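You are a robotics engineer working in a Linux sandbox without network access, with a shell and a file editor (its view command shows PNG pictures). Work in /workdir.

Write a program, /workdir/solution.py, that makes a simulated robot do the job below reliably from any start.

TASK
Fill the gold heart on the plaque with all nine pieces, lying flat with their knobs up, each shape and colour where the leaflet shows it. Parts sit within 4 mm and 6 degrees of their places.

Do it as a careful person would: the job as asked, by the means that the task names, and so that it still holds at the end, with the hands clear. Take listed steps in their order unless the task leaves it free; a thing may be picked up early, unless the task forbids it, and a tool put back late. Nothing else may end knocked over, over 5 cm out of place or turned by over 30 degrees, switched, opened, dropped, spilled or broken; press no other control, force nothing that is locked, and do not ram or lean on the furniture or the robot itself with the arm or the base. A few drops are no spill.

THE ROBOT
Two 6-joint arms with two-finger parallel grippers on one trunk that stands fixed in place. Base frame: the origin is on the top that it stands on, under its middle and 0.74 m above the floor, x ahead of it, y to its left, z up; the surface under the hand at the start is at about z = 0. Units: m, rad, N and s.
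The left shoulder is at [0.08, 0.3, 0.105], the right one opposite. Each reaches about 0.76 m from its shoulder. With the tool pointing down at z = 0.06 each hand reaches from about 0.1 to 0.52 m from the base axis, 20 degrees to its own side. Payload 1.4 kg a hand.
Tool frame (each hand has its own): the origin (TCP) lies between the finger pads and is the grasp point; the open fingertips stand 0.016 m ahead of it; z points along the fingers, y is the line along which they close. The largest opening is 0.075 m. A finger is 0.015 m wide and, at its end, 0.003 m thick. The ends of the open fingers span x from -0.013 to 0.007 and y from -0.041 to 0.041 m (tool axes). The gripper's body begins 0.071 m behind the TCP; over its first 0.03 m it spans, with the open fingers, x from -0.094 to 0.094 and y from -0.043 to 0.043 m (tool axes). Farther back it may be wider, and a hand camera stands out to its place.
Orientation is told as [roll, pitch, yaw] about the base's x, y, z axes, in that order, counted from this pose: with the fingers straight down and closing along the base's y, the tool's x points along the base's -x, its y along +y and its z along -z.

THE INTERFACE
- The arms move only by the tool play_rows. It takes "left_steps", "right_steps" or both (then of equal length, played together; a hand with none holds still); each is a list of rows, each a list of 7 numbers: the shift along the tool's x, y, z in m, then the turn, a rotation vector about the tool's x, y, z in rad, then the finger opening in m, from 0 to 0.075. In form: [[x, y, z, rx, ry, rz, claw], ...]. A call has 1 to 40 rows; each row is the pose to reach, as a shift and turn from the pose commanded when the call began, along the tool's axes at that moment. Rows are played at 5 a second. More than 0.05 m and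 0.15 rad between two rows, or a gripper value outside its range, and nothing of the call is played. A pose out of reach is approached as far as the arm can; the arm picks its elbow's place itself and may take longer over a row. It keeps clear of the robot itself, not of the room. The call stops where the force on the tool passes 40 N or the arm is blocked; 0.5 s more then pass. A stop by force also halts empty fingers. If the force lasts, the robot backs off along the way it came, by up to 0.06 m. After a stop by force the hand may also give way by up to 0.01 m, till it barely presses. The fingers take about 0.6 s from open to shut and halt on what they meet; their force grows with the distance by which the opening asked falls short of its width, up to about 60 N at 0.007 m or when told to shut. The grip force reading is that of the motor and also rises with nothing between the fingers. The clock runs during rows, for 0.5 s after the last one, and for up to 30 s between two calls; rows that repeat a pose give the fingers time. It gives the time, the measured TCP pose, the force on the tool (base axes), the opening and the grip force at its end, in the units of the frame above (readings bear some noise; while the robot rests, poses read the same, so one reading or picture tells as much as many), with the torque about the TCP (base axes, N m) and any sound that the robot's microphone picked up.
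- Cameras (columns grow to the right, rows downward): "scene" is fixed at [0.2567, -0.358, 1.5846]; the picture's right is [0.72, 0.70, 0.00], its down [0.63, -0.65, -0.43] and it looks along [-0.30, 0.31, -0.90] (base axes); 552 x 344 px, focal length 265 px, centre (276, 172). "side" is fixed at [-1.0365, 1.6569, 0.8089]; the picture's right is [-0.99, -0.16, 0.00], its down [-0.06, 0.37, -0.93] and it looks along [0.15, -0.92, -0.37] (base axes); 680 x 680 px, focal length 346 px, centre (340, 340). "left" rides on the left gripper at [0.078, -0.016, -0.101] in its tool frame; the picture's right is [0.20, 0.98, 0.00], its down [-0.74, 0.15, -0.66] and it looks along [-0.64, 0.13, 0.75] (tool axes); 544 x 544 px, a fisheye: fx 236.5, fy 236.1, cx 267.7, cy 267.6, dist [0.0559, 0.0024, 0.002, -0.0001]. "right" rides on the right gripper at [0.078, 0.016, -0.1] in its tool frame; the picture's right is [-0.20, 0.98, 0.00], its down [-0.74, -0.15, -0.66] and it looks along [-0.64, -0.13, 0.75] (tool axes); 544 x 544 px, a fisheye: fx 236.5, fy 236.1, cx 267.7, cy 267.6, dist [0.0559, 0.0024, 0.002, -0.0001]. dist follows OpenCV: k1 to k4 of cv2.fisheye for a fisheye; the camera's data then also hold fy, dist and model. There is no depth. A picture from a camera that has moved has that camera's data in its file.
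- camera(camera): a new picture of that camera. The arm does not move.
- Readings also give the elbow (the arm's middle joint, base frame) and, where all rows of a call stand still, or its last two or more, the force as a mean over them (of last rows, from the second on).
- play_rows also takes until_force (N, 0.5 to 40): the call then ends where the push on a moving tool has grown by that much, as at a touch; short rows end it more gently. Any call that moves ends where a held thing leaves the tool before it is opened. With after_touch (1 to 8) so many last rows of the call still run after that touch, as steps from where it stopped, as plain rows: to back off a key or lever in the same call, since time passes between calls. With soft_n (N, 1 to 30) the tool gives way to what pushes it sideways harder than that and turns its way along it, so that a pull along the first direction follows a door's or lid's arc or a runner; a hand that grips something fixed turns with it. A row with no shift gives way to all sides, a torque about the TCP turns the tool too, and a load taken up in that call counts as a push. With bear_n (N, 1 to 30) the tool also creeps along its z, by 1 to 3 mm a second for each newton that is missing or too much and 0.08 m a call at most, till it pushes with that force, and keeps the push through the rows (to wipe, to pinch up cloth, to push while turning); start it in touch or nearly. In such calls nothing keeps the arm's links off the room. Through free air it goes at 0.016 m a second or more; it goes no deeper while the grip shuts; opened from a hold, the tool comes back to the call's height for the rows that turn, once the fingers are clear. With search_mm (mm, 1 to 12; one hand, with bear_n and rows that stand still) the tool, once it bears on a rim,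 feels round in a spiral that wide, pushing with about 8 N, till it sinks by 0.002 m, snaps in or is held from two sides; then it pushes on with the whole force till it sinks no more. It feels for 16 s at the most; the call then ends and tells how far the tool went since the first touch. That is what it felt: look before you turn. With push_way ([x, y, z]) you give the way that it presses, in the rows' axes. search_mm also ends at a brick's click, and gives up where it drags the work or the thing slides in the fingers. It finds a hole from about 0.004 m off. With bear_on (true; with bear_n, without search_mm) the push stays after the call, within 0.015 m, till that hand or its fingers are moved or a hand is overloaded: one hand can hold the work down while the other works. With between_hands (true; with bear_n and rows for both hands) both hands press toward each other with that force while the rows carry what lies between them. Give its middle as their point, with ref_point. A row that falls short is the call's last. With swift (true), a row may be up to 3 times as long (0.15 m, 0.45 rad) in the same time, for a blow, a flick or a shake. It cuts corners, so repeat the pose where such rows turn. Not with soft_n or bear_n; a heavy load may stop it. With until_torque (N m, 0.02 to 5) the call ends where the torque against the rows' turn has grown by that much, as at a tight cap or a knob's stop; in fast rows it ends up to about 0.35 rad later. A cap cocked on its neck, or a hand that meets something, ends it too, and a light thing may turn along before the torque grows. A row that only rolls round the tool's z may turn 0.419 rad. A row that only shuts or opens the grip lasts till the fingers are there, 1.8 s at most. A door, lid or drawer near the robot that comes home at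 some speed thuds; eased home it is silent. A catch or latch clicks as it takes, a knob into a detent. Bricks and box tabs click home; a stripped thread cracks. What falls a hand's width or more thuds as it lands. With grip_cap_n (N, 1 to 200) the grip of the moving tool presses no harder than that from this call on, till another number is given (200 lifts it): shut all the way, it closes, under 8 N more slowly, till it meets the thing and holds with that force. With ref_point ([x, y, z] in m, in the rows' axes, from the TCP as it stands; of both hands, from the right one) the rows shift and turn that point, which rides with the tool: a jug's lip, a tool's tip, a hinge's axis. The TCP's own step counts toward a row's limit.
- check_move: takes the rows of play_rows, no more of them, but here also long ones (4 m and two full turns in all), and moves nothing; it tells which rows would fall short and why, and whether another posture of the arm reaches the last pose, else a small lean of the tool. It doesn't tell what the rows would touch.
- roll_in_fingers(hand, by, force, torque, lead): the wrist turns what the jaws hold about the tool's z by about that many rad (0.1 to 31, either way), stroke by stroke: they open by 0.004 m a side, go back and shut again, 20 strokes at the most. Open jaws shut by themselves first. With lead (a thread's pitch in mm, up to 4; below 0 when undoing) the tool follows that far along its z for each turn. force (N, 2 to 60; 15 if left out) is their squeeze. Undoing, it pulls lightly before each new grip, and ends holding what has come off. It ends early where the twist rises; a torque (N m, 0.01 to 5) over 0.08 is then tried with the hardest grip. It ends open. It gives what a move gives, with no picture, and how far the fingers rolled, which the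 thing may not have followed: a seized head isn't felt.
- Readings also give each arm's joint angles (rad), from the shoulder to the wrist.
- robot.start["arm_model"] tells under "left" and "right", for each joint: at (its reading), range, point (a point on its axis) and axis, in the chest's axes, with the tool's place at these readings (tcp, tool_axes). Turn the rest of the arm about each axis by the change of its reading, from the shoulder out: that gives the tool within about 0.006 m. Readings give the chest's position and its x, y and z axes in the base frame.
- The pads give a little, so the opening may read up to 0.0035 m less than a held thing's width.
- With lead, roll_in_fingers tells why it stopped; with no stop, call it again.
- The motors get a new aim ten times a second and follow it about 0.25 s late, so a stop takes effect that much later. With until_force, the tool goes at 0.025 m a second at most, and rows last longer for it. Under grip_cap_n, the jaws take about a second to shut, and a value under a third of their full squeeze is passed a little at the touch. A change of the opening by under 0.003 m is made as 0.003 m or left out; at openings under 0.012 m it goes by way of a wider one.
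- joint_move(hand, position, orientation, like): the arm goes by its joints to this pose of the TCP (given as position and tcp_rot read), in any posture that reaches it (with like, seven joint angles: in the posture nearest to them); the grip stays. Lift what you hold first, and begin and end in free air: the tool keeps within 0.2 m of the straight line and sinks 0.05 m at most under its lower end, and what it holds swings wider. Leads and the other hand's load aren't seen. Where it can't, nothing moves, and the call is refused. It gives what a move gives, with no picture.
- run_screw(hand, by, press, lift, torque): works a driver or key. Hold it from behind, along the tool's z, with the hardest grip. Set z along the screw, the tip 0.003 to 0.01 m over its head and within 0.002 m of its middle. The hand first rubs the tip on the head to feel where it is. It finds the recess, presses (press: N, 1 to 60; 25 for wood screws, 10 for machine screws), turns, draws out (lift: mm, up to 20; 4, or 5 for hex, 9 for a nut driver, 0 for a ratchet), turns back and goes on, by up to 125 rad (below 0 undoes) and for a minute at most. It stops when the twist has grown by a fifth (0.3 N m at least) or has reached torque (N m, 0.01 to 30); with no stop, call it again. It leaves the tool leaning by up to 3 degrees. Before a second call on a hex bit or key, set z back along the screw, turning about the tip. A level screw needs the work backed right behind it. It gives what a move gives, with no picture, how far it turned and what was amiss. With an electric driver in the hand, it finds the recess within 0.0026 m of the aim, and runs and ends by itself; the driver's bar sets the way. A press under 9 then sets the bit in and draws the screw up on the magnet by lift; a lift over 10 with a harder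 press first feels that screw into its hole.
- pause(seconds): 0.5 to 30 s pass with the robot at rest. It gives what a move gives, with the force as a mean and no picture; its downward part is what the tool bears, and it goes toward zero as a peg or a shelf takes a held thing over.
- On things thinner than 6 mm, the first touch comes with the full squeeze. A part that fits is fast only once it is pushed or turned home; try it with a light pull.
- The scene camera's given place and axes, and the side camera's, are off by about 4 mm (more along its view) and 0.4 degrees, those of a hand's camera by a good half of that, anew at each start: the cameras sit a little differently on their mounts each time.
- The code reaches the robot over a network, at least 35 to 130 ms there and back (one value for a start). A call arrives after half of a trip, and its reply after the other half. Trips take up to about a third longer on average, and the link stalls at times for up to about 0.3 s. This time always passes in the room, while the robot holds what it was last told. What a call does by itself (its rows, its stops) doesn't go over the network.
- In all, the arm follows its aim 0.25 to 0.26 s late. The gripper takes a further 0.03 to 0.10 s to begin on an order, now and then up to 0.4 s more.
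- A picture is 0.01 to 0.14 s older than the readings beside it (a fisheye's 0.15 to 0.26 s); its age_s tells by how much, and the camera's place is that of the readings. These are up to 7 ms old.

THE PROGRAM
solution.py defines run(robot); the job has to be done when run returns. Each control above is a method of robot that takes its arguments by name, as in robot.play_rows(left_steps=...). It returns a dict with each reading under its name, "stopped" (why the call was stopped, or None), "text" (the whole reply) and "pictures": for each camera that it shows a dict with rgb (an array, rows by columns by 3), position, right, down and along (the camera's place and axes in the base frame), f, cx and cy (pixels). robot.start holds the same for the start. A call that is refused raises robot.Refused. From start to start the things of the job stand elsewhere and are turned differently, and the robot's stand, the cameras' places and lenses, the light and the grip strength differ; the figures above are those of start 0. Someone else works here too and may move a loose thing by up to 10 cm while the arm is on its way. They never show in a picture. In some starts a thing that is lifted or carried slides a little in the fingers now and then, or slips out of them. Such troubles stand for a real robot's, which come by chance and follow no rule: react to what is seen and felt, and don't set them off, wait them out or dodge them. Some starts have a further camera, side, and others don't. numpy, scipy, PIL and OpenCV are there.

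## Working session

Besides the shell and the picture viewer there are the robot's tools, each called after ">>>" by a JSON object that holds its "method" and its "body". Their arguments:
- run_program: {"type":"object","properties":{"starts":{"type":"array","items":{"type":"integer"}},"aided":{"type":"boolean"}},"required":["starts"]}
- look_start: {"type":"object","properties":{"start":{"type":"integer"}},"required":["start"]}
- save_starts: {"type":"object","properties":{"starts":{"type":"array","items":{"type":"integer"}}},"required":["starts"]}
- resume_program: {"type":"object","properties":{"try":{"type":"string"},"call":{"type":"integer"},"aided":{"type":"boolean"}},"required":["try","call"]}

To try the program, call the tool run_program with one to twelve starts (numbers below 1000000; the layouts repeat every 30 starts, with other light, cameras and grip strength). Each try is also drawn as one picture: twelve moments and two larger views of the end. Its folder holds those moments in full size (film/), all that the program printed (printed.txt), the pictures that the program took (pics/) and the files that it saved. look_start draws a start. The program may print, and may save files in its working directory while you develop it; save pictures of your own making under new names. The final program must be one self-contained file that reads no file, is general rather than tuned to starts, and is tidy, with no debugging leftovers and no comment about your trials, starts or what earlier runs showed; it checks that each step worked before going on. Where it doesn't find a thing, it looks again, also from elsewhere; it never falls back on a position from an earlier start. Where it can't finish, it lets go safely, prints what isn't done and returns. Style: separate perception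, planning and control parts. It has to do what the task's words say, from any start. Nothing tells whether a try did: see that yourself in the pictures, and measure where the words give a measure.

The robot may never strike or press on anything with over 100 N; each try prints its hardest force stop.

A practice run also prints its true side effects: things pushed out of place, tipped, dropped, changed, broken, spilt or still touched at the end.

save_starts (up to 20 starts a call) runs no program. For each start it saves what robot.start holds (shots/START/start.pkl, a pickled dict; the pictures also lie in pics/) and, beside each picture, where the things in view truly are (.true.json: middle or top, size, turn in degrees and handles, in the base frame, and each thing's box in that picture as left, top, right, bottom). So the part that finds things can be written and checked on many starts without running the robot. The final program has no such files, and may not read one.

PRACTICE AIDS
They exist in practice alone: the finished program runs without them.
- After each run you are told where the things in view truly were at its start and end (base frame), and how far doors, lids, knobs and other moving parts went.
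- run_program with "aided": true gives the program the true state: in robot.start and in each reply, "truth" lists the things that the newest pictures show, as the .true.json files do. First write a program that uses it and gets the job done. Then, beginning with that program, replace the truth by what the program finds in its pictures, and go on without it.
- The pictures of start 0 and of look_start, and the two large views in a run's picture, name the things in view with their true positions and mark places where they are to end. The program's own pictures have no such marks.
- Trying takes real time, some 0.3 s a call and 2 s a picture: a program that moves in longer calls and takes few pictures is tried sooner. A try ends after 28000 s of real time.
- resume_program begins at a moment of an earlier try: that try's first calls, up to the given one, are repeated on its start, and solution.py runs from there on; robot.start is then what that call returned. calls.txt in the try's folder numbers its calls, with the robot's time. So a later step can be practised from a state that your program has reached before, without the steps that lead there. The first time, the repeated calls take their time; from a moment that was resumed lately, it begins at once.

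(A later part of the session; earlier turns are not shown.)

```bash
cd /workdir; cat src/p1_geometry.py src/p2_perception.py
```

```text
"""Fills the gold heart on the plaque with its nine pieces.

The hand cameras find the plaque and the pieces by colour and fit their outlines. A planner picks
an arm and a grasp on the knob, with a stop on the mat where one hand can't do the whole move. Each
piece is lined up over its place by sight, lowered, nudged into its corner and checked.
Poses are 4 x 4 matrices; units are m and rad.
"""
from collections import namedtuple
from contextlib import suppress
from copy import copy
from itertools import product

import cv2
import numpy as np
from scipy.optimize import least_squares
from scipy.spatial.transform import Rotation

# ======================================================================================
# Geometry
# ======================================================================================

X, Y, Z = np.eye(3)
TOOL_DOWN = np.diag([-1.0, 1.0, -1.0, 1.0])


def norm(vectors):
    return np.linalg.norm(vectors, axis=-1)


def pose(rotation, position):
    result = np.eye(4)
    result[:3, :3], result[:3, 3] = rotation, position
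    return result


def shift(x, y, z):
    """A translation, or an array of them."""
    offset = np.stack(np.broadcast_arrays(x, y, z), -1)
    result = np.tile(np.eye(4), offset.shape[:-1] + (1, 1))
    result[..., :3, 3] = offset
    return result


def turn(axis, angle):
    """A rotation about axis 0, 1 or 2, or an array of them."""
    result = np.tile(np.eye(4), np.shape(angle) + (1, 1))
    i, j = (axis + 1) % 3, (axis + 2) % 3
    result[..., i, i] = result[..., j, j] = np.cos(angle)
    result[..., j, i], result[..., i, j] = np.sin(angle), -np.sin(angle)
    return result


def planar(x, y, z, yaw):
    return shift(x, y, z) @ turn(2, yaw)


def inv(transform):
    return np.linalg.inv(transform)


def apply(transform, points):
    return points @ np.swapaxes(transform[..., :3, :3], -1, -2) + transform[..., None, :3, 3]


def twist(vector):
    return pose(Rotation.from_rotvec(vector[3:]).as_matrix(), vector[:3])


def untwist(transform):
    return np.r_[transform[:3, 3], Rotation.from_matrix(transform[:3, :3]).as_rotvec()]


def yaw_of(transform):
    t = transform
    return np.arctan2(t[..., 1, 0] - t[..., 0, 1], t[..., 0, 0] + t[..., 1, 1])


def tilt_of(transform):
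    return np.arccos(np.clip(transform[..., 2, 2], -1, 1))


def levelled(transform, z):
    return planar(transform[0, 3], transform[1, 3], z, yaw_of(transform))


def at_height(points, z):
    return np.c_[points, np.full(len(points), z)]


def line(start, end, step):
    """Points along a side of a counter-clockwise outline, with their outward normals."""
    start, span = np.asarray(start), np.subtract(end, start)
    t = np.linspace(0, 1, int(norm(span) / step) + 2)[:, None]
    return start + t * span, np.tile(np.array([span[1], -span[0]]) / norm(span), (len(t), 1))


def arc(centre, radius, start, end, step):
    t = np.linspace(start, end, int(radius * (end - start) / step) + 2)
    normals = np.c_[np.cos(t), np.sin(t)]
    return centre + radius * normals, normals


def joined(parts):
    return tuple(np.concatenate(column) for column in zip(*parts))


def cornerless(sides):
    return joined([(points[1:-1], normals[1:-1]) for points, normals in sides])


# ======================================================================================
# Models of the things
# ======================================================================================

LOBE = 0.048                    # radius of the heart's lobes
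UNIT = LOBE / np.sqrt(2)        # grid on which the leaflet's corners lie
HEART_TIP = np.array([0.0, -0.075])
RIM_INNER, RIM_OUTER = 0.0005, 0.0116
PLAQUE_HALF, PLAQUE_THICKNESS = 0.105, 0.013
RIM = 0.007                     # height of the rim
PLATE, BEVEL = 0.008, 0.001     # thickness of a piece, and how much of it is bevelled below
INSET = 0.0003                  # play round each piece
KNOB_RADIUS, KNOB_TOP = 0.006, 0.024
MAT_TOP, MAT_HALF = 0.009, np.array([0.17, 0.38])
FLOOR = MAT_TOP + PLAQUE_THICKNESS
LEAFLET_GAP, LEAFLET_LEAN = 0.012, 0.5

# Each colour from glare to shade, as log ratios (red / green, blue / green) with the mat taken as grey.
COLOURS = {name: np.reshape(ends, (2, 2)) for name, ends in {
    'mat': (0.01, -0.01, -0.01, 0.01), 'white': (0.07, -0.09, 0.15, -0.20), 'wood': (0.20, -0.28, 0.28, -0.40),
    'gold': (0.15, -0.68, 0.30, -0.80), 'yellow': (0.08, -0.82, 0.30, -1.04), 'orange': (0.48, -0.67, 0.65, -0.74),
    'red': (1.04, 0.00, 0.93, -0.10), 'pink': (0.38, 0.09, 0.55, 0.09), 'purple': (0.42, 0.53, 0.36, 0.47),
    'blue': (-0.28, 0.43, -0.22, 0.34), 'teal': (-0.65, -0.03, -0.53, -0.04), 'green': (-0.43, -0.58, -0.37, -0.60),
}.items()}

# Cross-sections of a finger in the tool frame: z, front x, back x, and y of its inner and outer face.
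FINGER = np.array([
    (0.0158, 0.006, -0.0051, 0.0, 0.0027), (0.002, 0.006, -0.0177, 0.0, 0.0051),
    (-0.011, 0.006, -0.0294, 0.0009, 0.0075), (-0.030, 0.006, -0.047, 0.002, 0.0154),
    (-0.052, 0.006, -0.062, 0.0034, 0.0249), (-0.064, 0.006, -0.075, 0.0034, 0.026),
])
OPEN = 0.075

Edges = namedtuple('Edges', 'points normals drop colour')
# A frame on a corner with x pointing out of it, and how far it has to draw back for each mm of play at its sides.
Corner = namedtuple('Corner', 'frame mitre')


def level_edges(outline, z, drop, colour):
    """The upper edges of walls that are `drop` high."""
    points, normals = outline
    return Edges(at_height(points, z), at_height(normals, 0), np.full(len(points), drop),
                 np.tile(COLOURS[colour], (len(points), 1, 1)))


KNOB_EDGES = level_edges(arc(0, KNOB_RADIUS, 0.2, 2 * np.pi, 0.0015), KNOB_TOP - BEVEL, KNOB_TOP - BEVEL - PLATE, 'wood')
KNOB = np.concatenate([at_height(KNOB_EDGES.points[::2, :2], z) for z in (PLATE, KNOB_TOP)])


def heart_sides(offset, step):
    radius = LOBE + offset
    centre = HEART_TIP + (UNIT, 3 * UNIT)
    tip = HEART_TIP - (0, offset * np.sqrt(2))
    flank = centre + radius * np.array([1, -1]) / np.sqrt(2)
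    cusp = np.arccos(-UNIT / radius)
    return [line(tip, flank, step), arc(centre, radius, -np.pi / 4, cusp, step),
            arc(centre * (-1, 1), radius, np.pi - cusp, 1.25 * np.pi, step), line(flank * (-1, 1), tip, step)]


class Plaque:
    """Its frame lies on the floor of the heart, with y from the tip toward the lobes."""

    name, colour, symmetry = 'plaque', 'gold', 1

    def __init__(self):
        corners = PLAQUE_HALF * np.array([(-1, -1), (1, -1), (1, 1), (-1, 1)])
        square = cornerless([line(a, b, 0.006) for a, b in zip(corners, np.roll(corners, -1, 0))])
        inner, normals = cornerless(heart_sides(RIM_INNER, 0.003))
        self.edges = Edges(*joined([
            level_edges((inner, -normals), RIM, RIM, 'gold'),
            level_edges(cornerless(heart_sides(RIM_OUTER, 0.003)), RIM, RIM, 'gold'),
            level_edges(square, 0, PLAQUE_THICKNESS, 'white')]))
        self.inside, around = (cornerless(heart_sides(o, 0.004))[0] for o in (0.006, 0.02))
        self.outside = np.r_[around, cornerless(heart_sides(-0.012, 0.008))[0]]
        self.radius = norm(self.outside).max()

    @staticmethod
    def depth(points):
        """How far points lie inside the rim; too much near the cusp between the lobes."""
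        folded = np.stack([np.abs(points[..., 0]), points[..., 1]], -1) - HEART_TIP - (UNIT, 3 * UNIT)
        from_flank = (folded[..., 0] - folded[..., 1]) / np.sqrt(2)
        return LOBE + RIM_INNER - np.where(folded.sum(-1) > 0, norm(folded), from_flank)


class Piece:
    """Its frame lies under the knob on the bottom face, parallel to the plaque's when in place."""

    def __init__(self, name, corners=None, sector=None, symmetry=1, first=0):
        self.name, self.colour, self.symmetry = name, name.split()[0], symmetry
        sides = self._sides(corners, sector)
        sides = sides[first:] + sides[:first]
        ring = np.concatenate([points for points, _ in sides])
        following = np.roll(ring, -1, 0)
        cross = ring[:, 0] * following[:, 1] - ring[:, 1] * following[:, 0]
        centroid = (ring + following).T @ cross / (3 * cross.sum())
        self.area, self.slot = cross.sum() / 2, shift(*centroid, 0)
        points, normals = cornerless(sides)
        points = points - centroid - INSET * normals
        self.edges = level_edges((points, normals), PLATE, PLATE - BEVEL, self.colour)
        self.inside, self.outside = points - 0.003 * normals, points + 0.004 * normals
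        self.normals, self.offsets = normals, (points * normals).sum(1)
        self.corners = [self._corner(a, b, centroid) for a, b in zip(sides[-1:] + sides, sides)]
        self.outline = np.r_[points, [corner.frame[:2, 3] for corner in self.corners]]
        self.radius = norm(self.outline).max()
        self.body = np.r_[at_height(self.outline, 0), at_height(self.outline, PLATE)]

    @staticmethod
    def _sides(corners, sector, step=0.002):
        if corners:
            corners = HEART_TIP + UNIT * np.array(corners)
            return [line(a, b, step) for a, b in zip(corners, np.roll(corners, -1, 0))]
        centre = HEART_TIP + UNIT * np.array(sector[0])
        bow = arc(centre, LOBE, *np.radians(sector[1:]), step)
        return [line(centre, bow[0][0], step), bow, line(bow[0][-1], centre, step)]

    @staticmethod
    def _corner(before, after, origin):
        mitre = np.linalg.solve([before[1][-1], after[1][0]], [1, 1])
        return Corner(planar(*(after[0][0] - origin - INSET * mitre), 0, np.arctan2(mitre[1], mitre[0])), norm(mitre))

    def distance(self, points):
        """How far points of the piece's plane lie outside its outline."""
        return (points[..., :2] @ self.normals.T - self.offsets).max(-1)


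PLAQUE = Plaque()
# The leaflet's design in the leaflet's order. A piece's first corner points into a nook that is there before it.
PIECES = [
    Piece('teal square', corners=[(0, 0), (1, 1), (0, 2), (-1, 1)], symmetry=4),
    Piece('orange long piece', corners=[(1, 1), (2, 2), (0, 4), (0, 2)]),
    Piece('purple slanted piece', corners=[(0, 2), (0, 4), (-1, 3), (-1, 1)], symmetry=2),
    Piece('yellow triangle', corners=[(-1, 1), (-1, 3), (-2, 2)]),
    Piece('pink quarter', sector=((-1, 3), 135, 225), first=2),
    Piece('red quarter', sector=((-1, 3), 45, 135)),
    Piece('blue quarter', sector=((1, 3), -45, 45), first=1),
    Piece('pink wedge', sector=((1, 3), 90, 135)),
    Piece('green wedge', sector=((1, 3), 45, 90)),
]


def finger_corners(opening, side):
    """The four corners of each cross-section of the finger on the side +1 or -1, in the tool frame."""
    z, front, back = FINGER[:, :3].T
    inner, outer = side * (opening / 2 + FINGER[:, 3:].T)
    return np.stack([np.c_[x, y, z] for x, y in ((front, inner), (front, outer), (back, outer), (back, inner))], 1)


def hand_points(opening):
    """Points on the fingers' lower parts and on the hand's body, in the tool frame."""
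    corners = np.concatenate([finger_corners(opening, side)[:4] for side in (-1, 1)])
    backs = (corners[:, 1] + corners[:, 2]) / 2
    slants = np.concatenate([np.linspace(c[0, 2], c[2, 2], 7) for c in (corners[:4], corners[4:])])
    body = [(x, y, z) for x, z in ((-0.094, -0.071), (0.094, -0.085), (-0.094, -0.13), (0.1, -0.13))
            for y in (-0.045, 0, 0.045)]
    return np.r_[corners.reshape(-1, 3), backs, slants, body]


def in_place(piece, placed):
    """Whether a piece, posed in the plaque's frame, lies flat in its place."""
    error = inv(piece.slot) @ turned_like(piece, placed, piece.slot)
    flat = apply(error, piece.body)[:, 2].max() < PLATE + RIM / 2
    return flat and norm(error[:2, 3]) < 0.0037 and abs(yaw_of(error)) < 0.09


def turned_like(piece, placed, model):
    """Of the poses that look the same for this piece, the one nearest to the model."""
    period = 2 * np.pi / piece.symmetry
    return placed @ turn(2, period * np.round(yaw_of(inv(placed) @ model) / period))


class Scene:
    """What is known of the things on the table."""

    def __init__(self):
        self.mat = None         # its middle
        self.plaque = None
        self.loose = {}         # piece: pose in the base frame
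        self.seated = {}        # piece: pose in the plaque's frame
        self.last_seen = {}     # piece that is neither: pose in the base frame

    def forget(self, piece):
        if piece in self.seated:
            self.last_seen[piece] = self.plaque @ self.seated.pop(piece)
        elif piece in self.loose:
            self.last_seen[piece] = self.loose.pop(piece)

    def others(self, piece):
        """The poses of the other pieces in the base frame."""
        poses = {**self.loose, **{other: self.plaque @ placed for other, placed in self.seated.items()}}
        return {other: placed for other, placed in poses.items() if other is not piece}

    def clear_walls(self, piece, placed):
        """For each edge point of a piece posed in the plaque's frame, whether its wall is clear of rim and neighbours."""
        before = apply(placed, piece.edges.points + 0.003 * piece.edges.normals - PLATE * Z)
        depth = PLAQUE.depth(before)
        blocked = (depth < 0.003) & (depth > -RIM_OUTER - 0.003)
        for other, theirs in self.seated.items():
            if other is not piece:
                blocked |= other.distance(apply(inv(theirs), before)) < 0.003
        return ~blocked | (before[:, 2] > RIM - BEVEL)

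    def leaflet_gap(self, points):
        """The leaflet leans back from just behind the mat."""
        if self.mat is None:
            return np.ones(points.shape[:-1])
        ahead = self.mat[0] + MAT_HALF[0] + LEAFLET_GAP - points[..., 0]
        gap = ahead * np.cos(LEAFLET_LEAN) + points[..., 2] * np.sin(LEAFLET_LEAN)
        return np.maximum(gap, np.abs(points[..., 1] - self.mat[1]) - 0.3)

    def plaque_gap(self, points):
        local = apply(inv(self.plaque), points)
        return np.maximum(np.abs(local[..., :2]).max(-1) - PLAQUE_HALF, local[..., 2] - RIM)

    def clearance(self, points, piece):
        """For each set of points, how near it comes to the plaque and to the knobs of the other pieces."""
        gap = self.plaque_gap(points).min(-1) + 0.004
        for placed in self.others(piece).values():
            if norm(points[..., 0, :2] - placed[:2, 3]).min() < 0.16:
                local = apply(inv(placed), points)
                knob = np.maximum(np.hypot(local[..., 0], local[..., 1]) - KNOB_RADIUS, local[..., 2] - KNOB_TOP)
                gap = np.minimum(gap, knob.min(-1))
        return gap

    def free_spots(self, piece):
        """Places on the mat where the piece can lie, turned any way."""
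        axes = [np.linspace(-half + 0.035, half - 0.035, int(half / 0.014)) for half in MAT_HALF]
        spots = at_height(self.mat + np.stack(np.meshgrid(*axes), -1).reshape(-1, 2), MAT_TOP)
        gap = np.minimum(self.plaque_gap(spots), self.leaflet_gap(spots))
        for other, placed in self.others(piece).items():
< truncated lines 340-500 >
...erit *= alike * np.exp(-0.5 * (steps[6:-6] / reach) ** 2)
    into_shade = np.where((wall[:, None] < 1.5) | (change.sum(2) < 0), 1, AGAINST_SHADE)
    merit *= np.where(clear[:, None], first[:, None] | (hue < 0.25 * whole), into_shade)
    offsets, merit = best_peaks(strength, merit, steps[6:-6])
    weights = (merit > 0.015) * np.where(~first | ~clear & (wall > 0.2) & (wall < 2.5), 0.3, 1.0)
    middle = len(steps) // 2
    return Marks(view, points, pixels + offsets[:, None] * normals, normals, weights,
                 first & free[:, middle] & free[:, middle - 4])


def misses_of(traces, placed):
    return np.concatenate([((marks.view.project(apply(placed, marks.points)) - marks.pixels) * marks.normals).sum(-1)
                           for marks in traces], -1)


def align(traces, placed, prior, spread, noise, frame=np.eye(4)):
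    """Moves a pose till its points lie on the marks. `spread` is the prior's doubt along the axes of a frame on it."""
    stiffness, back = 1 / np.square(spread), inv(frame)
    nudges = frame @ np.array([np.eye(4)] + [twist(1e-5 * e) for e in np.eye(6)]) @ back
    weights = np.concatenate([marks.weights for marks in traces])
    for step in range(4):
        misses = misses_of(traces, placed @ nudges)
        slope = (misses[1:] - misses[0]) / 1e-5
        scale = max(0.5, noise / (3 + step))
        weighted = slope * weights / (1 + (misses[0] / scale) ** 2) ** 2 / scale ** 2
        pull = weighted @ misses[0] + stiffness * untwist(back @ inv(prior) @ placed @ frame)
        placed = placed @ frame @ twist(-np.linalg.solve(weighted @ slope.T + np.diag(stiffness), pull)) @ back
    return placed


def hit_counts(traces, placed, tolerance=0.8):
    """How many of the marks that should show lie on the model, and how many should show."""
    weights, counted = joined([(marks.weights, marks.counted) for marks in traces])
    return ((np.abs(misses_of(traces, placed)) < tolerance) & (weights > 0) & counted).sum(), max(counted.sum(), 1)


def refine(views, piece, guess, spread, reaches, clear=True, frame=np.eye(4)):
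    """Fits a piece to the pictures, given a guess that is `spread` uncertain."""
    placed = guess
    for reach in reaches:
        plates = [trace(view.hiding([apply(placed, KNOB)]), piece.edges, placed, reach, clear) for view in views]
        knobs = [trace(view, KNOB_EDGES, placed, reach, True, False) for view in views]
        placed = align(plates + knobs, placed, guess, spread, reach, frame)
    hits, shown = hit_counts(plates, placed, 0.8 if np.all(clear) else 1.2)
    return Fit(placed, hits / shown, hits / len(piece.edges.points) / len(views))


def match(view, thing, plane, reach, step, yaws):
    """The score and pose of the best match of the thing's colour patch within `reach` on a plane."""
    inner = int(thing.radius / step) + 4
    outer = inner + int(reach / step)
    axis = np.arange(-outer, outer + 1) * step
    grid = np.stack(np.broadcast_arrays(axis, axis[:, None], 0.7 * PLATE), -1)
    top = view.sample(view.likeness(thing.colour), view.project(grid @ plane[:3, :3].T + plane[:3, 3]))
    best = (-1.0, plane)
    for yaw in yaws:
        kernel = np.zeros((2 * inner + 1,) * 2, np.float32)
        for points, sign in ((thing.inside, 1), (thing.outside, -1)):
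            cells = np.round(points @ turn(2, yaw)[:2, :2].T / step).astype(int) + inner
            np.add.at(kernel, (cells[:, 1], cells[:, 0]), sign / len(points))
        _, score, _, cell = cv2.minMaxLoc(cv2.matchTemplate(top, kernel, cv2.TM_CCORR))
        if score > best[0]:
            best = (score, plane @ planar(*((np.array(cell) + inner - outer) * step), 0, yaw))
    return best


def all_yaws(thing, step=0.13):
    period = 2 * np.pi / thing.symmetry
    return np.linspace(0, period, int(period / step), endpoint=False)


def plaque_edges(placed_pieces):
    """The plaque's edges, less the stretches of the rim that pieces (posed in its frame) lie against."""
    keep = np.ones(len(PLAQUE.edges.points), bool)
    for piece, placed in placed_pieces.items():
        keep &= piece.distance(apply(inv(placed), PLAQUE.edges.points)) > 0.006
    return Edges(*(column[keep] for column in PLAQUE.edges))


def find_plaque(view, expected, contents):
    """The plaque's pose: near where it is expected, else anywhere in the picture."""
    def searches():
        if expected is not None:
            yield expected
            yield match(view, PLAQUE, expected, 0.03, 0.002, (-0.08, 0, 0.08))[1]
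        yield match(view, PLAQUE, shift(0.35, 0.05, FLOOR), 0.36, 0.004, all_yaws(PLAQUE, 0.1))[1]

    edges = plaque_edges(contents)
    for guess in searches():
        placed, masked = guess, view.hiding(apply(guess @ content, KNOB) for content in contents.values())
        for reach in (12, 8, 5, 3, 2):
            traces = [trace(masked, edges, placed, reach, False)]
            placed = align(traces, placed, guess, LOOSELY, reach)
        hits, shown = hit_counts(traces, placed)
        if hits > max(0.6 * shown, 0.25 * len(edges.points)) and tilt_of(placed) < 0.2:
            return placed
    return None


def knob_shows(view, piece, placed):
    """Whether bare wood, not the piece's colour or the mat, shows where the knob's top should be."""
    top = apply(placed, KNOB[KNOB[:, 2] > PLATE] * (0.55, 0.55, 1))
    free = view.shows(top)
    if free.sum() < 4:
        return True
    seen = view.sample(view.chroma, view.project(top))[free]
    wood = off_colour(seen, COLOURS['wood'])
    return ((wood < off_colour(seen, COLOURS[piece.colour])) & (wood < 0.3)).mean() > 0.6


def patch_agreement(view, piece, placed):
    """From -1 to 1, how well the piece's colour fills its outline in the picture and ends there."""
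    view = view.hiding([apply(placed, KNOB)])
    inside = at_height(np.r_[piece.inside, 0.6 * piece.inside], PLATE)
    groups = [apply(placed, points) for points in (inside, at_height(piece.outside, 0), at_height(piece.outside, PLATE))]
    filled, low, high = (view.sample(view.likeness(piece.colour), view.project(points)) > 0 for points in groups)
    within, around = view.shows(groups[0]), view.shows(groups[1]) & view.shows(groups[2])
    return filled[within].mean() - (low & high)[around].mean() if within.any() and around.any() else -1.0


def patches(view, piece, plaque):
    """Places where patches of the piece's colour and of about its size lie, with the height of what is under them."""
    count, _, stats, centres = cv2.connectedComponentsWithStats((view.likeness(piece.colour) > 0).astype(np.uint8))
    for area, centre in zip(stats[1:count, cv2.CC_STAT_AREA], centres[1:count]):
        ray = view.ray(centre)
        if area < 40 or ray[2] > -0.45:
            continue
        for height in (FLOOR + PLATE / 2, MAT_TOP):
            distance = (height + PLATE - view.camera[2, 3]) / ray[2]
            point = view.camera[:3, 3] + distance * ray
            if plaque is not None and np.abs(apply(inv(plaque), point[None])[0, :2]).max() < PLAQUE_HALF:
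                break
        share = area * (distance / view.focal[0]) ** 2 / -ray[2] / piece.area
        if 0.25 < share < 4 and (WORKSPACE[0] < point[:2]).all() and (point[:2] < WORKSPACE[1]).all():
            yield shift(point[0], point[1], height)


def refit(view, scene, piece, guess, spread, reaches):
    """Fits a piece that lies among the things of the scene."""
    if scene.plaque is None or scene.plaque_gap(guess[None, :3, 3])[0] > 0.02:
        return refine([view], piece, guess, spread, reaches)
    on_plaque = inv(scene.plaque) @ guess
    clear = scene.clear_walls(piece, levelled(on_plaque, 0) if on_plaque[2, 3] < RIM else on_plaque)
    knobs = [apply(scene.plaque @ placed, KNOB) for other, placed in scene.seated.items() if other is not piece]
    return refine([view.hiding(knobs)], piece, guess, spread, reaches, clear)


def find_piece(view, scene, piece, expected=None):
    """The fit of a piece that lies knob up, level or leaning: where expected, else anywhere in the picture."""
    def fits(guesses, share):
        rough = [refit(view, scene, piece, guess, LOOSELY, (7, 5, 3)) for guess in guesses]
        fine = [refit(view, scene, piece, fit.pose, LOOSELY, (3, 2)) for fit in rough if fit.quality > 0.4]
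        fine = [fit._replace(quality=fit.quality * patch_agreement(view, piece, fit.pose)) for fit in fine]
        return [fit for fit in fine if fit.quality > 0.62 and fit.seen > share and -0.012 < fit.pose[2, 3] < 0.05
                and knob_shows(view, piece, fit.pose)]

    def leaning(spot):
        planes = [spot @ turn(2, way) @ turn(0, lean) @ turn(2, -way) for lean in (0.25, 0.5)
                  for way in np.arange(8) * np.pi / 4]
        matches = sorted((match(view, piece, plane, 0.02, 0.002, all_yaws(piece)) for plane in planes),
                         key=lambda m: -m[0])
        return [placed for _, placed in matches[:6]]

    found = fits([expected], 0.4) if expected is not None else []
    if not any(fit.quality > 0.85 for fit in found):
        for spot in patches(view, piece, scene.plaque):
            score, guess = match(view, piece, spot, 0.025, 0.0015, all_yaws(piece))
            if score > 0.35:
                level = fits([guess], 0.55)
                found += level if any(fit.quality > 0.85 for fit in level) else level + fits(leaning(spot), 0.62)
    return max(found, key=lambda fit: fit.quality - 0.1 * tilt_of(fit.pose), default=None)


def between_pads(grip):
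    """The nearest grip that has the knob flat between the pads, and in it a frame on the knob with y along theirs."""
    axis = grip[:3, 2] * (1, 0, 1) / np.hypot(grip[0, 2], grip[2, 2])
    frame = pose(np.c_[np.cross(Y, axis), Y, axis], apply(grip, 0.7 * KNOB_TOP * Z[None])[0] * (1, 0, 1))
    local = shift(0, 0, 0.7 * KNOB_TOP) @ turn(2, yaw_of(inv(grip) @ frame))
    return frame @ inv(local), local


def find_held(view, piece, grip, doubt):
    """The fit of the piece that hangs in the fingers, or None; `doubt` scales how far it may be from that grip."""
    grip, frame = between_pads(grip)
    expected, spread = view.tool @ grip, np.array([0.002, 0, 0.001, 0, 0.015, 0.05]) * doubt + (0, 4e-4, 0, 0.006, 0, 0)

    def guesses():
        yield expected, spread
        for pitch in (0, -0.25, 0.25, -0.5, 0.5):
            swung = expected @ frame @ turn(1, pitch) @ inv(frame)
            matched = match(view, piece, swung, 0.012, 0.0015, np.arange(-5, 6) * 0.1)[1]
            yield view.tool @ between_pads(inv(view.tool) @ matched)[0], (0.005, 4e-4, 0.005, 0.006, 0.2, 0.2)

    best = None
    for guess, spread in guesses():
        fit = refine([view], piece, guess, spread, (6, 4, 3, 2, 2), frame=between_pads(inv(view.tool) @ guess)[1])
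        if fit.seen > 0.3 and fit.quality > (best.quality + 0.03 if best else 0.65):
            best = fit
            if fit.quality > 0.88:
                break
    return best


def in_plain_view(view, piece, placed):
    sight = placed[:3, 3] - view.camera[:3, 3]
    return norm(sight) < 0.3 and sight[2] < -0.6 * norm(sight) and view.shows(apply(placed, piece.body * 1.2)).mean() > 0.95


def at_rest(placed):
    """A measured pose, set level if it is nearly so."""
    return levelled(placed, placed[2, 3]) if tilt_of(placed) < 0.06 else placed


def find_mat(views):
    """The middle of the mat, which lies square to the robot, or None."""
    step = 0.004
    xs, ys = np.arange(0.0, 0.72, step), np.arange(-0.66, 0.72, step)
    grid = np.stack(np.broadcast_arrays(xs, ys[:, None], MAT_TOP), -1)
    top = np.zeros(grid.shape[:2], np.float32)
    for view in views:
        steep = norm(grid[..., :2] - view.camera[:2, 3]) < 1.8 * view.camera[2, 3]
        top += steep * view.sample(view.likeness('mat'), view.project(grid))
    size = np.round(2 * MAT_HALF[::-1] / step).astype(int)
    scores = cv2.matchTemplate(np.sign(top) + 0.3, np.ones(size, np.float32), cv2.TM_CCORR)
    _, score, _, cell = cv2.minMaxLoc(scores)
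    return np.array([xs[cell[0]], ys[cell[1]]]) + MAT_HALF - step / 2 if score > 0.3 * size.prod() else None


def find_fingers(view):
    """How far the open fingers stand from where the view's mount puts them, in the tool frame."""
    points, tangents, outward = [], [], []
    t = np.linspace(0.15, 0.85, 6)[:, None]
    for side in (-1, 1):
        corners = finger_corners(view.opening, side)
        runs = [(corners[k, c], corners[k + 1, c], way * side * Y) for k in range(3) for c, way in ((1, 1), (3, -1))]
        for start, end, way in runs + [(0.7 * corners[0, 0] + 0.3 * corners[0, 1], corners[0, 1], Z)]:
            points.append(start + t * (end - start))
            tangents += [(end - start) / norm(end - start)] * len(t)
            outward += [way] * len(t)
    points, rotation, placed = np.concatenate(points), view.tool[:3, :3], view.tool
    for reach in (12, 8, 5, 3, 2):
        pixels, normals = view.across(apply(placed, points), tangents @ rotation.T, outward @ rotation.T)
        steps = np.arange(-reach - 3, reach + 3.01, 0.5)
        _, inner, change = view.profiles(pixels, normals, steps)
        strength = change.sum(2)
        merit = strength * (inner.mean(2) < 0.65) * (off_colour(chroma(inner), COLOURS['white']) < 0.3)
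        offsets, merit = best_peaks(strength, merit, steps[6:-6])
        marks = Marks(view, points, pixels + offsets[:, None] * normals, normals, merit > 0.15, merit > -np.inf)
        placed = align([marks], placed, view.tool, (0.004,) * 3 + (1e-4,) * 3, reach)
    hits, shown = hit_counts([marks], placed)
    return untwist(inv(view.tool) @ placed)[:3] if hits > 0.55 * shown else None


def update_plaque(scene, view):
    """Gives the plaque's pose as this view has it, or None."""
    plaque = find_plaque(view, scene.plaque, scene.seated)
    if plaque is not None:
        scene.plaque = levelled(plaque, FLOOR)
    return plaque


def update_loose(scene, view, pieces):
    """Notes the pieces that show, and forgets those that are no longer where they were."""
    for piece in pieces:
        if piece not in scene.seated:
            known = piece in scene.loose
            near = known and in_plain_view(view, piece, scene.loose[piece])
            fit = find_piece(view, scene, piece, scene.loose[piece] if near else None)
            if fit and (near or not known or in_plain_view(view, piece, fit.pose)):
                scene.loose[piece] = at_rest(fit.pose)
            elif near:
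                scene.forget(piece)


def measure_in_heart(views, scene, piece):
    """The fit of a seated piece in several views, all relative to the plaque."""
    knobs = [apply(placed, KNOB) for other, placed in scene.seated.items() if other is not piece]
    views, placed = [view.hiding(knobs) for view in views], scene.seated[piece]
    clear = scene.clear_walls(piece, placed)
    fits = [refine(views, piece, placed, LOOSELY, reaches, clear) for reaches in ((4, 3, 2, 2), (9, 7, 5, 3, 2, 2))]
    return max(fits, key=lambda fit: fit.seen)
```

```bash
cd /workdir; tail -8 src/p1_geometry.py; sed -n 1,165p src/p2_perception.py
```

```text
        axes = [np.linspace(-half + 0.035, half - 0.035, int(half / 0.014)) for half in MAT_HALF]
        spots = at_height(self.mat + np.stack(np.meshgrid(*axes), -1).reshape(-1, 2), MAT_TOP)
        gap = np.minimum(self.plaque_gap(spots), self.leaflet_gap(spots))
        for other, placed in self.others(piece).items():
            gap = np.minimum(gap, other.distance(apply(inv(placed), spots)))
        return spots[gap > piece.radius + 0.012]


# ======================================================================================
# Perception
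# ======================================================================================

Fit = namedtuple('Fit', 'pose quality seen')
Marks = namedtuple('Marks', 'view points pixels normals weights counted')
AGAINST_SHADE = 0.25
WORKSPACE = np.array([(0.05, -0.62), (0.64, 0.66)])
LOOSELY = (0.02, 0.02, 0.012, 0.08, 0.08, 0.3)
CLOSELY = (0.004, 0.004, 0.004, 0.04, 0.04, 0.06)


def chroma(pixels):
    logs = np.log(np.maximum(pixels, 0) + 0.09)
    return logs[..., ::2] - logs[..., 1:2]


def off_colour(ratios, colour):
    """How far these log ratios lie from a colour's range."""
    offset, span = ratios - colour[..., 0, :], colour[..., 1, :] - colour[..., 0, :]
    along = np.clip((offset * span).sum(-1) / (span * span).sum(-1), 0, 1)
    return norm(offset - along[..., None] * span)


def mat_colour(picture):
    """The colour of the mat, which is the bluest of the pale things under the hand."""
    pixels = picture['rgb'][30:230, 110:440].reshape(-1, 3).astype(np.float32)
    ratios = chroma(pixels)
    pale = (np.abs(ratios - (-0.05, 0.02)) < 0.2).all(1) & (pixels.max(1) < 250) & (pixels.min(1) > 80)
    if pale.sum() < 1500:
        return None
    blueness = ratios[pale, 1] - ratios[pale, 0]
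    return np.median(pixels[pale][blueness > np.percentile(blueness, 90) - 0.1], 0)


class View:
    """A picture of a hand camera, balanced on the mat's colour, with the hand itself masked."""

    def __init__(self, picture, grey, tool, mount, opening):
        self.image = (picture['rgb'] / grey).astype(np.float32)
        self.chroma = chroma(cv2.GaussianBlur(self.image, (0, 0), 1.0))
        self.focal, self.centre = np.array([picture['f'], picture['fy']]), np.array([picture['cx'], picture['cy']])
        self.distortion = np.r_[picture['dist'][::-1], 1.0]
        self.tool, self.opening, self.camera = tool, opening, tool @ mount
        self.to_camera = inv(self.camera)
        self.hidden = np.ones(self.image.shape[:2], np.uint8)
        rows, columns = self.hidden.shape
        cv2.circle(self.hidden[3:-3, 3:-3], (columns // 2 - 3, rows // 2 - 3), int(0.505 * rows), 0, -1)
        fingers = [finger_corners(opening, side) for side in (-1, 1)]
        parts = [np.r_[a, b] for sections in fingers for a, b in zip(sections, sections[1:])]
        body = np.array(list(product((-0.09, 0.012), (-0.052, 0.052), (-0.06, -0.16))))
        self.hidden = self.hiding(apply(tool, points) for points in parts + [body]).hidden
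        self._seen, self._likeness = self.hidden == 0, {}

    def hiding(self, bodies):
        """The same view with these convex bodies masked too."""
        view = copy(self)
        view.hidden = self.hidden.copy()
        for points in bodies:
            hull = cv2.convexHull(np.round(self.project(points)).astype(np.int32))
            cv2.fillConvexPoly(view.hidden, hull, 1)
            cv2.polylines(view.hidden, [hull], True, 1, 3)
        return view

    def relative_to(self, frame):
        """The same view for points that are given in that frame."""
        view = copy(self)
        view.camera, view.to_camera = inv(frame) @ self.camera, self.to_camera @ frame
        return view

    def project(self, points):
        local = points @ self.to_camera[:3, :3].T + self.to_camera[:3, 3]
        radius = np.maximum(np.hypot(local[..., 0], local[..., 1]), 1e-9)
        angle = np.minimum(np.arctan2(radius, local[..., 2]), 1.6)
        scale = angle * np.polyval(self.distortion, angle ** 2) / radius
        return local[..., :2] * scale[..., None] * self.focal + self.centre

    def ray(self, pixel):
        offset = (pixel - self.centre) / self.focal
        radius = angle = max(norm(offset), 1e-9)
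        for _ in range(8):
            angle = radius / np.polyval(self.distortion, angle ** 2)
        return self.camera[:3, :3] @ np.r_[offset * np.sin(angle) / radius, np.cos(angle)]

    @staticmethod
    def sample(image, pixels, outside=0):
        pixels = pixels.astype(np.float32)
        flat = pixels.ndim == 2
        pixels = pixels[None] if flat else pixels
        values = cv2.remap(image, pixels[..., 0], pixels[..., 1], cv2.INTER_LINEAR, borderValue=outside)
        return values[0] if flat else values

    def likeness(self, colour):
        """Per pixel, from -0.5 to 0.5, how much it has that colour; 0 where the hand hides the room."""
        if colour not in self._likeness:
            width = 0.11 if colour == 'mat' else 0.19
            value = 1 / (1 + (off_colour(self.chroma, COLOURS[colour]) / width) ** 6) - 0.5
            self._likeness[colour] = (value * self._seen).astype(np.float32)
        return self._likeness[colour]

    def shows(self, points):
        """For each point, whether it is not masked."""
        return self.sample(self.hidden, self.project(points), 1) == 0

    def across(self, points, tangents, outward):
        """Pixels of edge points, with the unit vectors that cross the edge outward in the picture."""
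        pixels = self.project(points)
        along = self.project(points + 1e-4 * tangents) - pixels
        normals = along[:, ::-1] * (1, -1) / np.maximum(norm(along), 1e-12)[:, None]
        flipped = ((self.project(points + 1e-4 * outward) - pixels) * normals).sum(1) < 0
        return pixels, np.where(flipped[:, None], -normals, normals)

    def profiles(self, pixels, normals, steps):
        """Colours on lines across an edge, and their change from step to step."""
        grid = pixels[:, None] + steps[:, None] * normals[:, None]
        along = (normals[:, ::-1] * (1, -1))[:, None]
        colours = sum(self.sample(self.image, grid + k * along) for k in (-1.2, 0, 1.2)) / 3
        change = colours[:, 7:-5] - colours[:, 5:-7] + 0.7 * (colours[:, 8:-4] - colours[:, 4:-8])
        return grid, colours[:, 1:-11], change


def best_peaks(strength, merit, steps):
    """For each profile, the place and merit of its best peak of strength."""
    peak = np.zeros(strength.shape, bool)
    peak[:, 1:-1] = (strength[:, 1:-1] >= strength[:, :-2]) & (strength[:, 1:-1] > strength[:, 2:])
    merit = merit * peak
    rows, best = np.arange(len(merit)), np.clip(merit.argmax(1), 1, len(steps) - 2)
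    before, top, after = (strength[rows, best + k] for k in (-1, 0, 1))
    nudge = 0.25 * (before - after) / np.minimum(before - 2 * top + after, -1e-6)
    return steps[best] + np.clip(nudge, -0.25, 0.25), merit[rows, best]


def trace(view, edges, placed, reach, clear, creases=True):
    """Looks for each edge point within `reach` pixels of where the pose puts it.

    Where a wall stands `clear` of other things, the outline is taken from the change of hue, which
    shading doesn't disturb, and the wall's upper edge is a second mark. Elsewhere that edge is the only one.
    """
    rotation, feet = placed[:3, :3], edges.points - edges.drop[:, None] * Z
    tops, normals = view.across(apply(placed, edges.points), np.cross(Z, edges.normals) @ rotation.T,
                                edges.normals @ rotation.T)
    wall = ((view.project(apply(placed, feet)) - tops) * normals).sum(1)
    clear = np.broadcast_to(clear, wall.shape)
    index = np.r_[np.arange(len(wall)), np.flatnonzero(clear & (wall > max(3, reach)) & creases)]
    first, wall, clear, normals = np.arange(len(index)) < len(wall), wall[index], clear[index], normals[index]
    points = np.where((first & clear & (wall > 0))[:, None], feet[index], edges.points[index])
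    pixels, steps = view.project(apply(placed, points)), np.arange(-reach - 3, reach + 3.01, 0.5)
    grid, inner, change = view.profiles(pixels, normals, steps)
    free = view.sample(view.hidden, grid, 1) == 0
    alike = np.exp(-0.5 * (off_colour(chroma(inner), edges.colour[index, None]) / 0.12) ** 2)
    own = (inner * alike[..., None] ** 4).sum(1, keepdims=True) + 1e-9
    whole, hue = norm(change), norm(np.cross(change, own)) / norm(own)
    by_hue = first & clear & (wall > -0.5) & (wall < reach + 2)
    strength = np.where(by_hue[:, None], 1.6 * hue, whole)
    contrast = strength / (norm(inner) + 0.3)
    merit = np.minimum(contrast, 0.25) * (contrast > 0.05) * free[:, 6:-6] * free[:, 2:-10]
    merit *= alike * np.exp(-0.5 * (steps[6:-6] / reach) ** 2)
    into_shade = np.where((wall[:, None] < 1.5) | (change.sum(2) < 0), 1, AGAINST_SHADE)
    merit *= np.where(clear[:, None], first[:, None] | (hue < 0.25 * whole), into_shade)
    offsets, merit = best_peaks(strength, merit, steps[6:-6])
    weights = (merit > 0.015) * np.where(~first | ~clear & (wall > 0.2) & (wall < 2.5), 0.3, 1.0)
    middle = len(steps) // 2
    return Marks(view, points, pixels + offsets[:, None] * normals, normals, weights,
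                 first & free[:, middle] & free[:, middle - 4])
```

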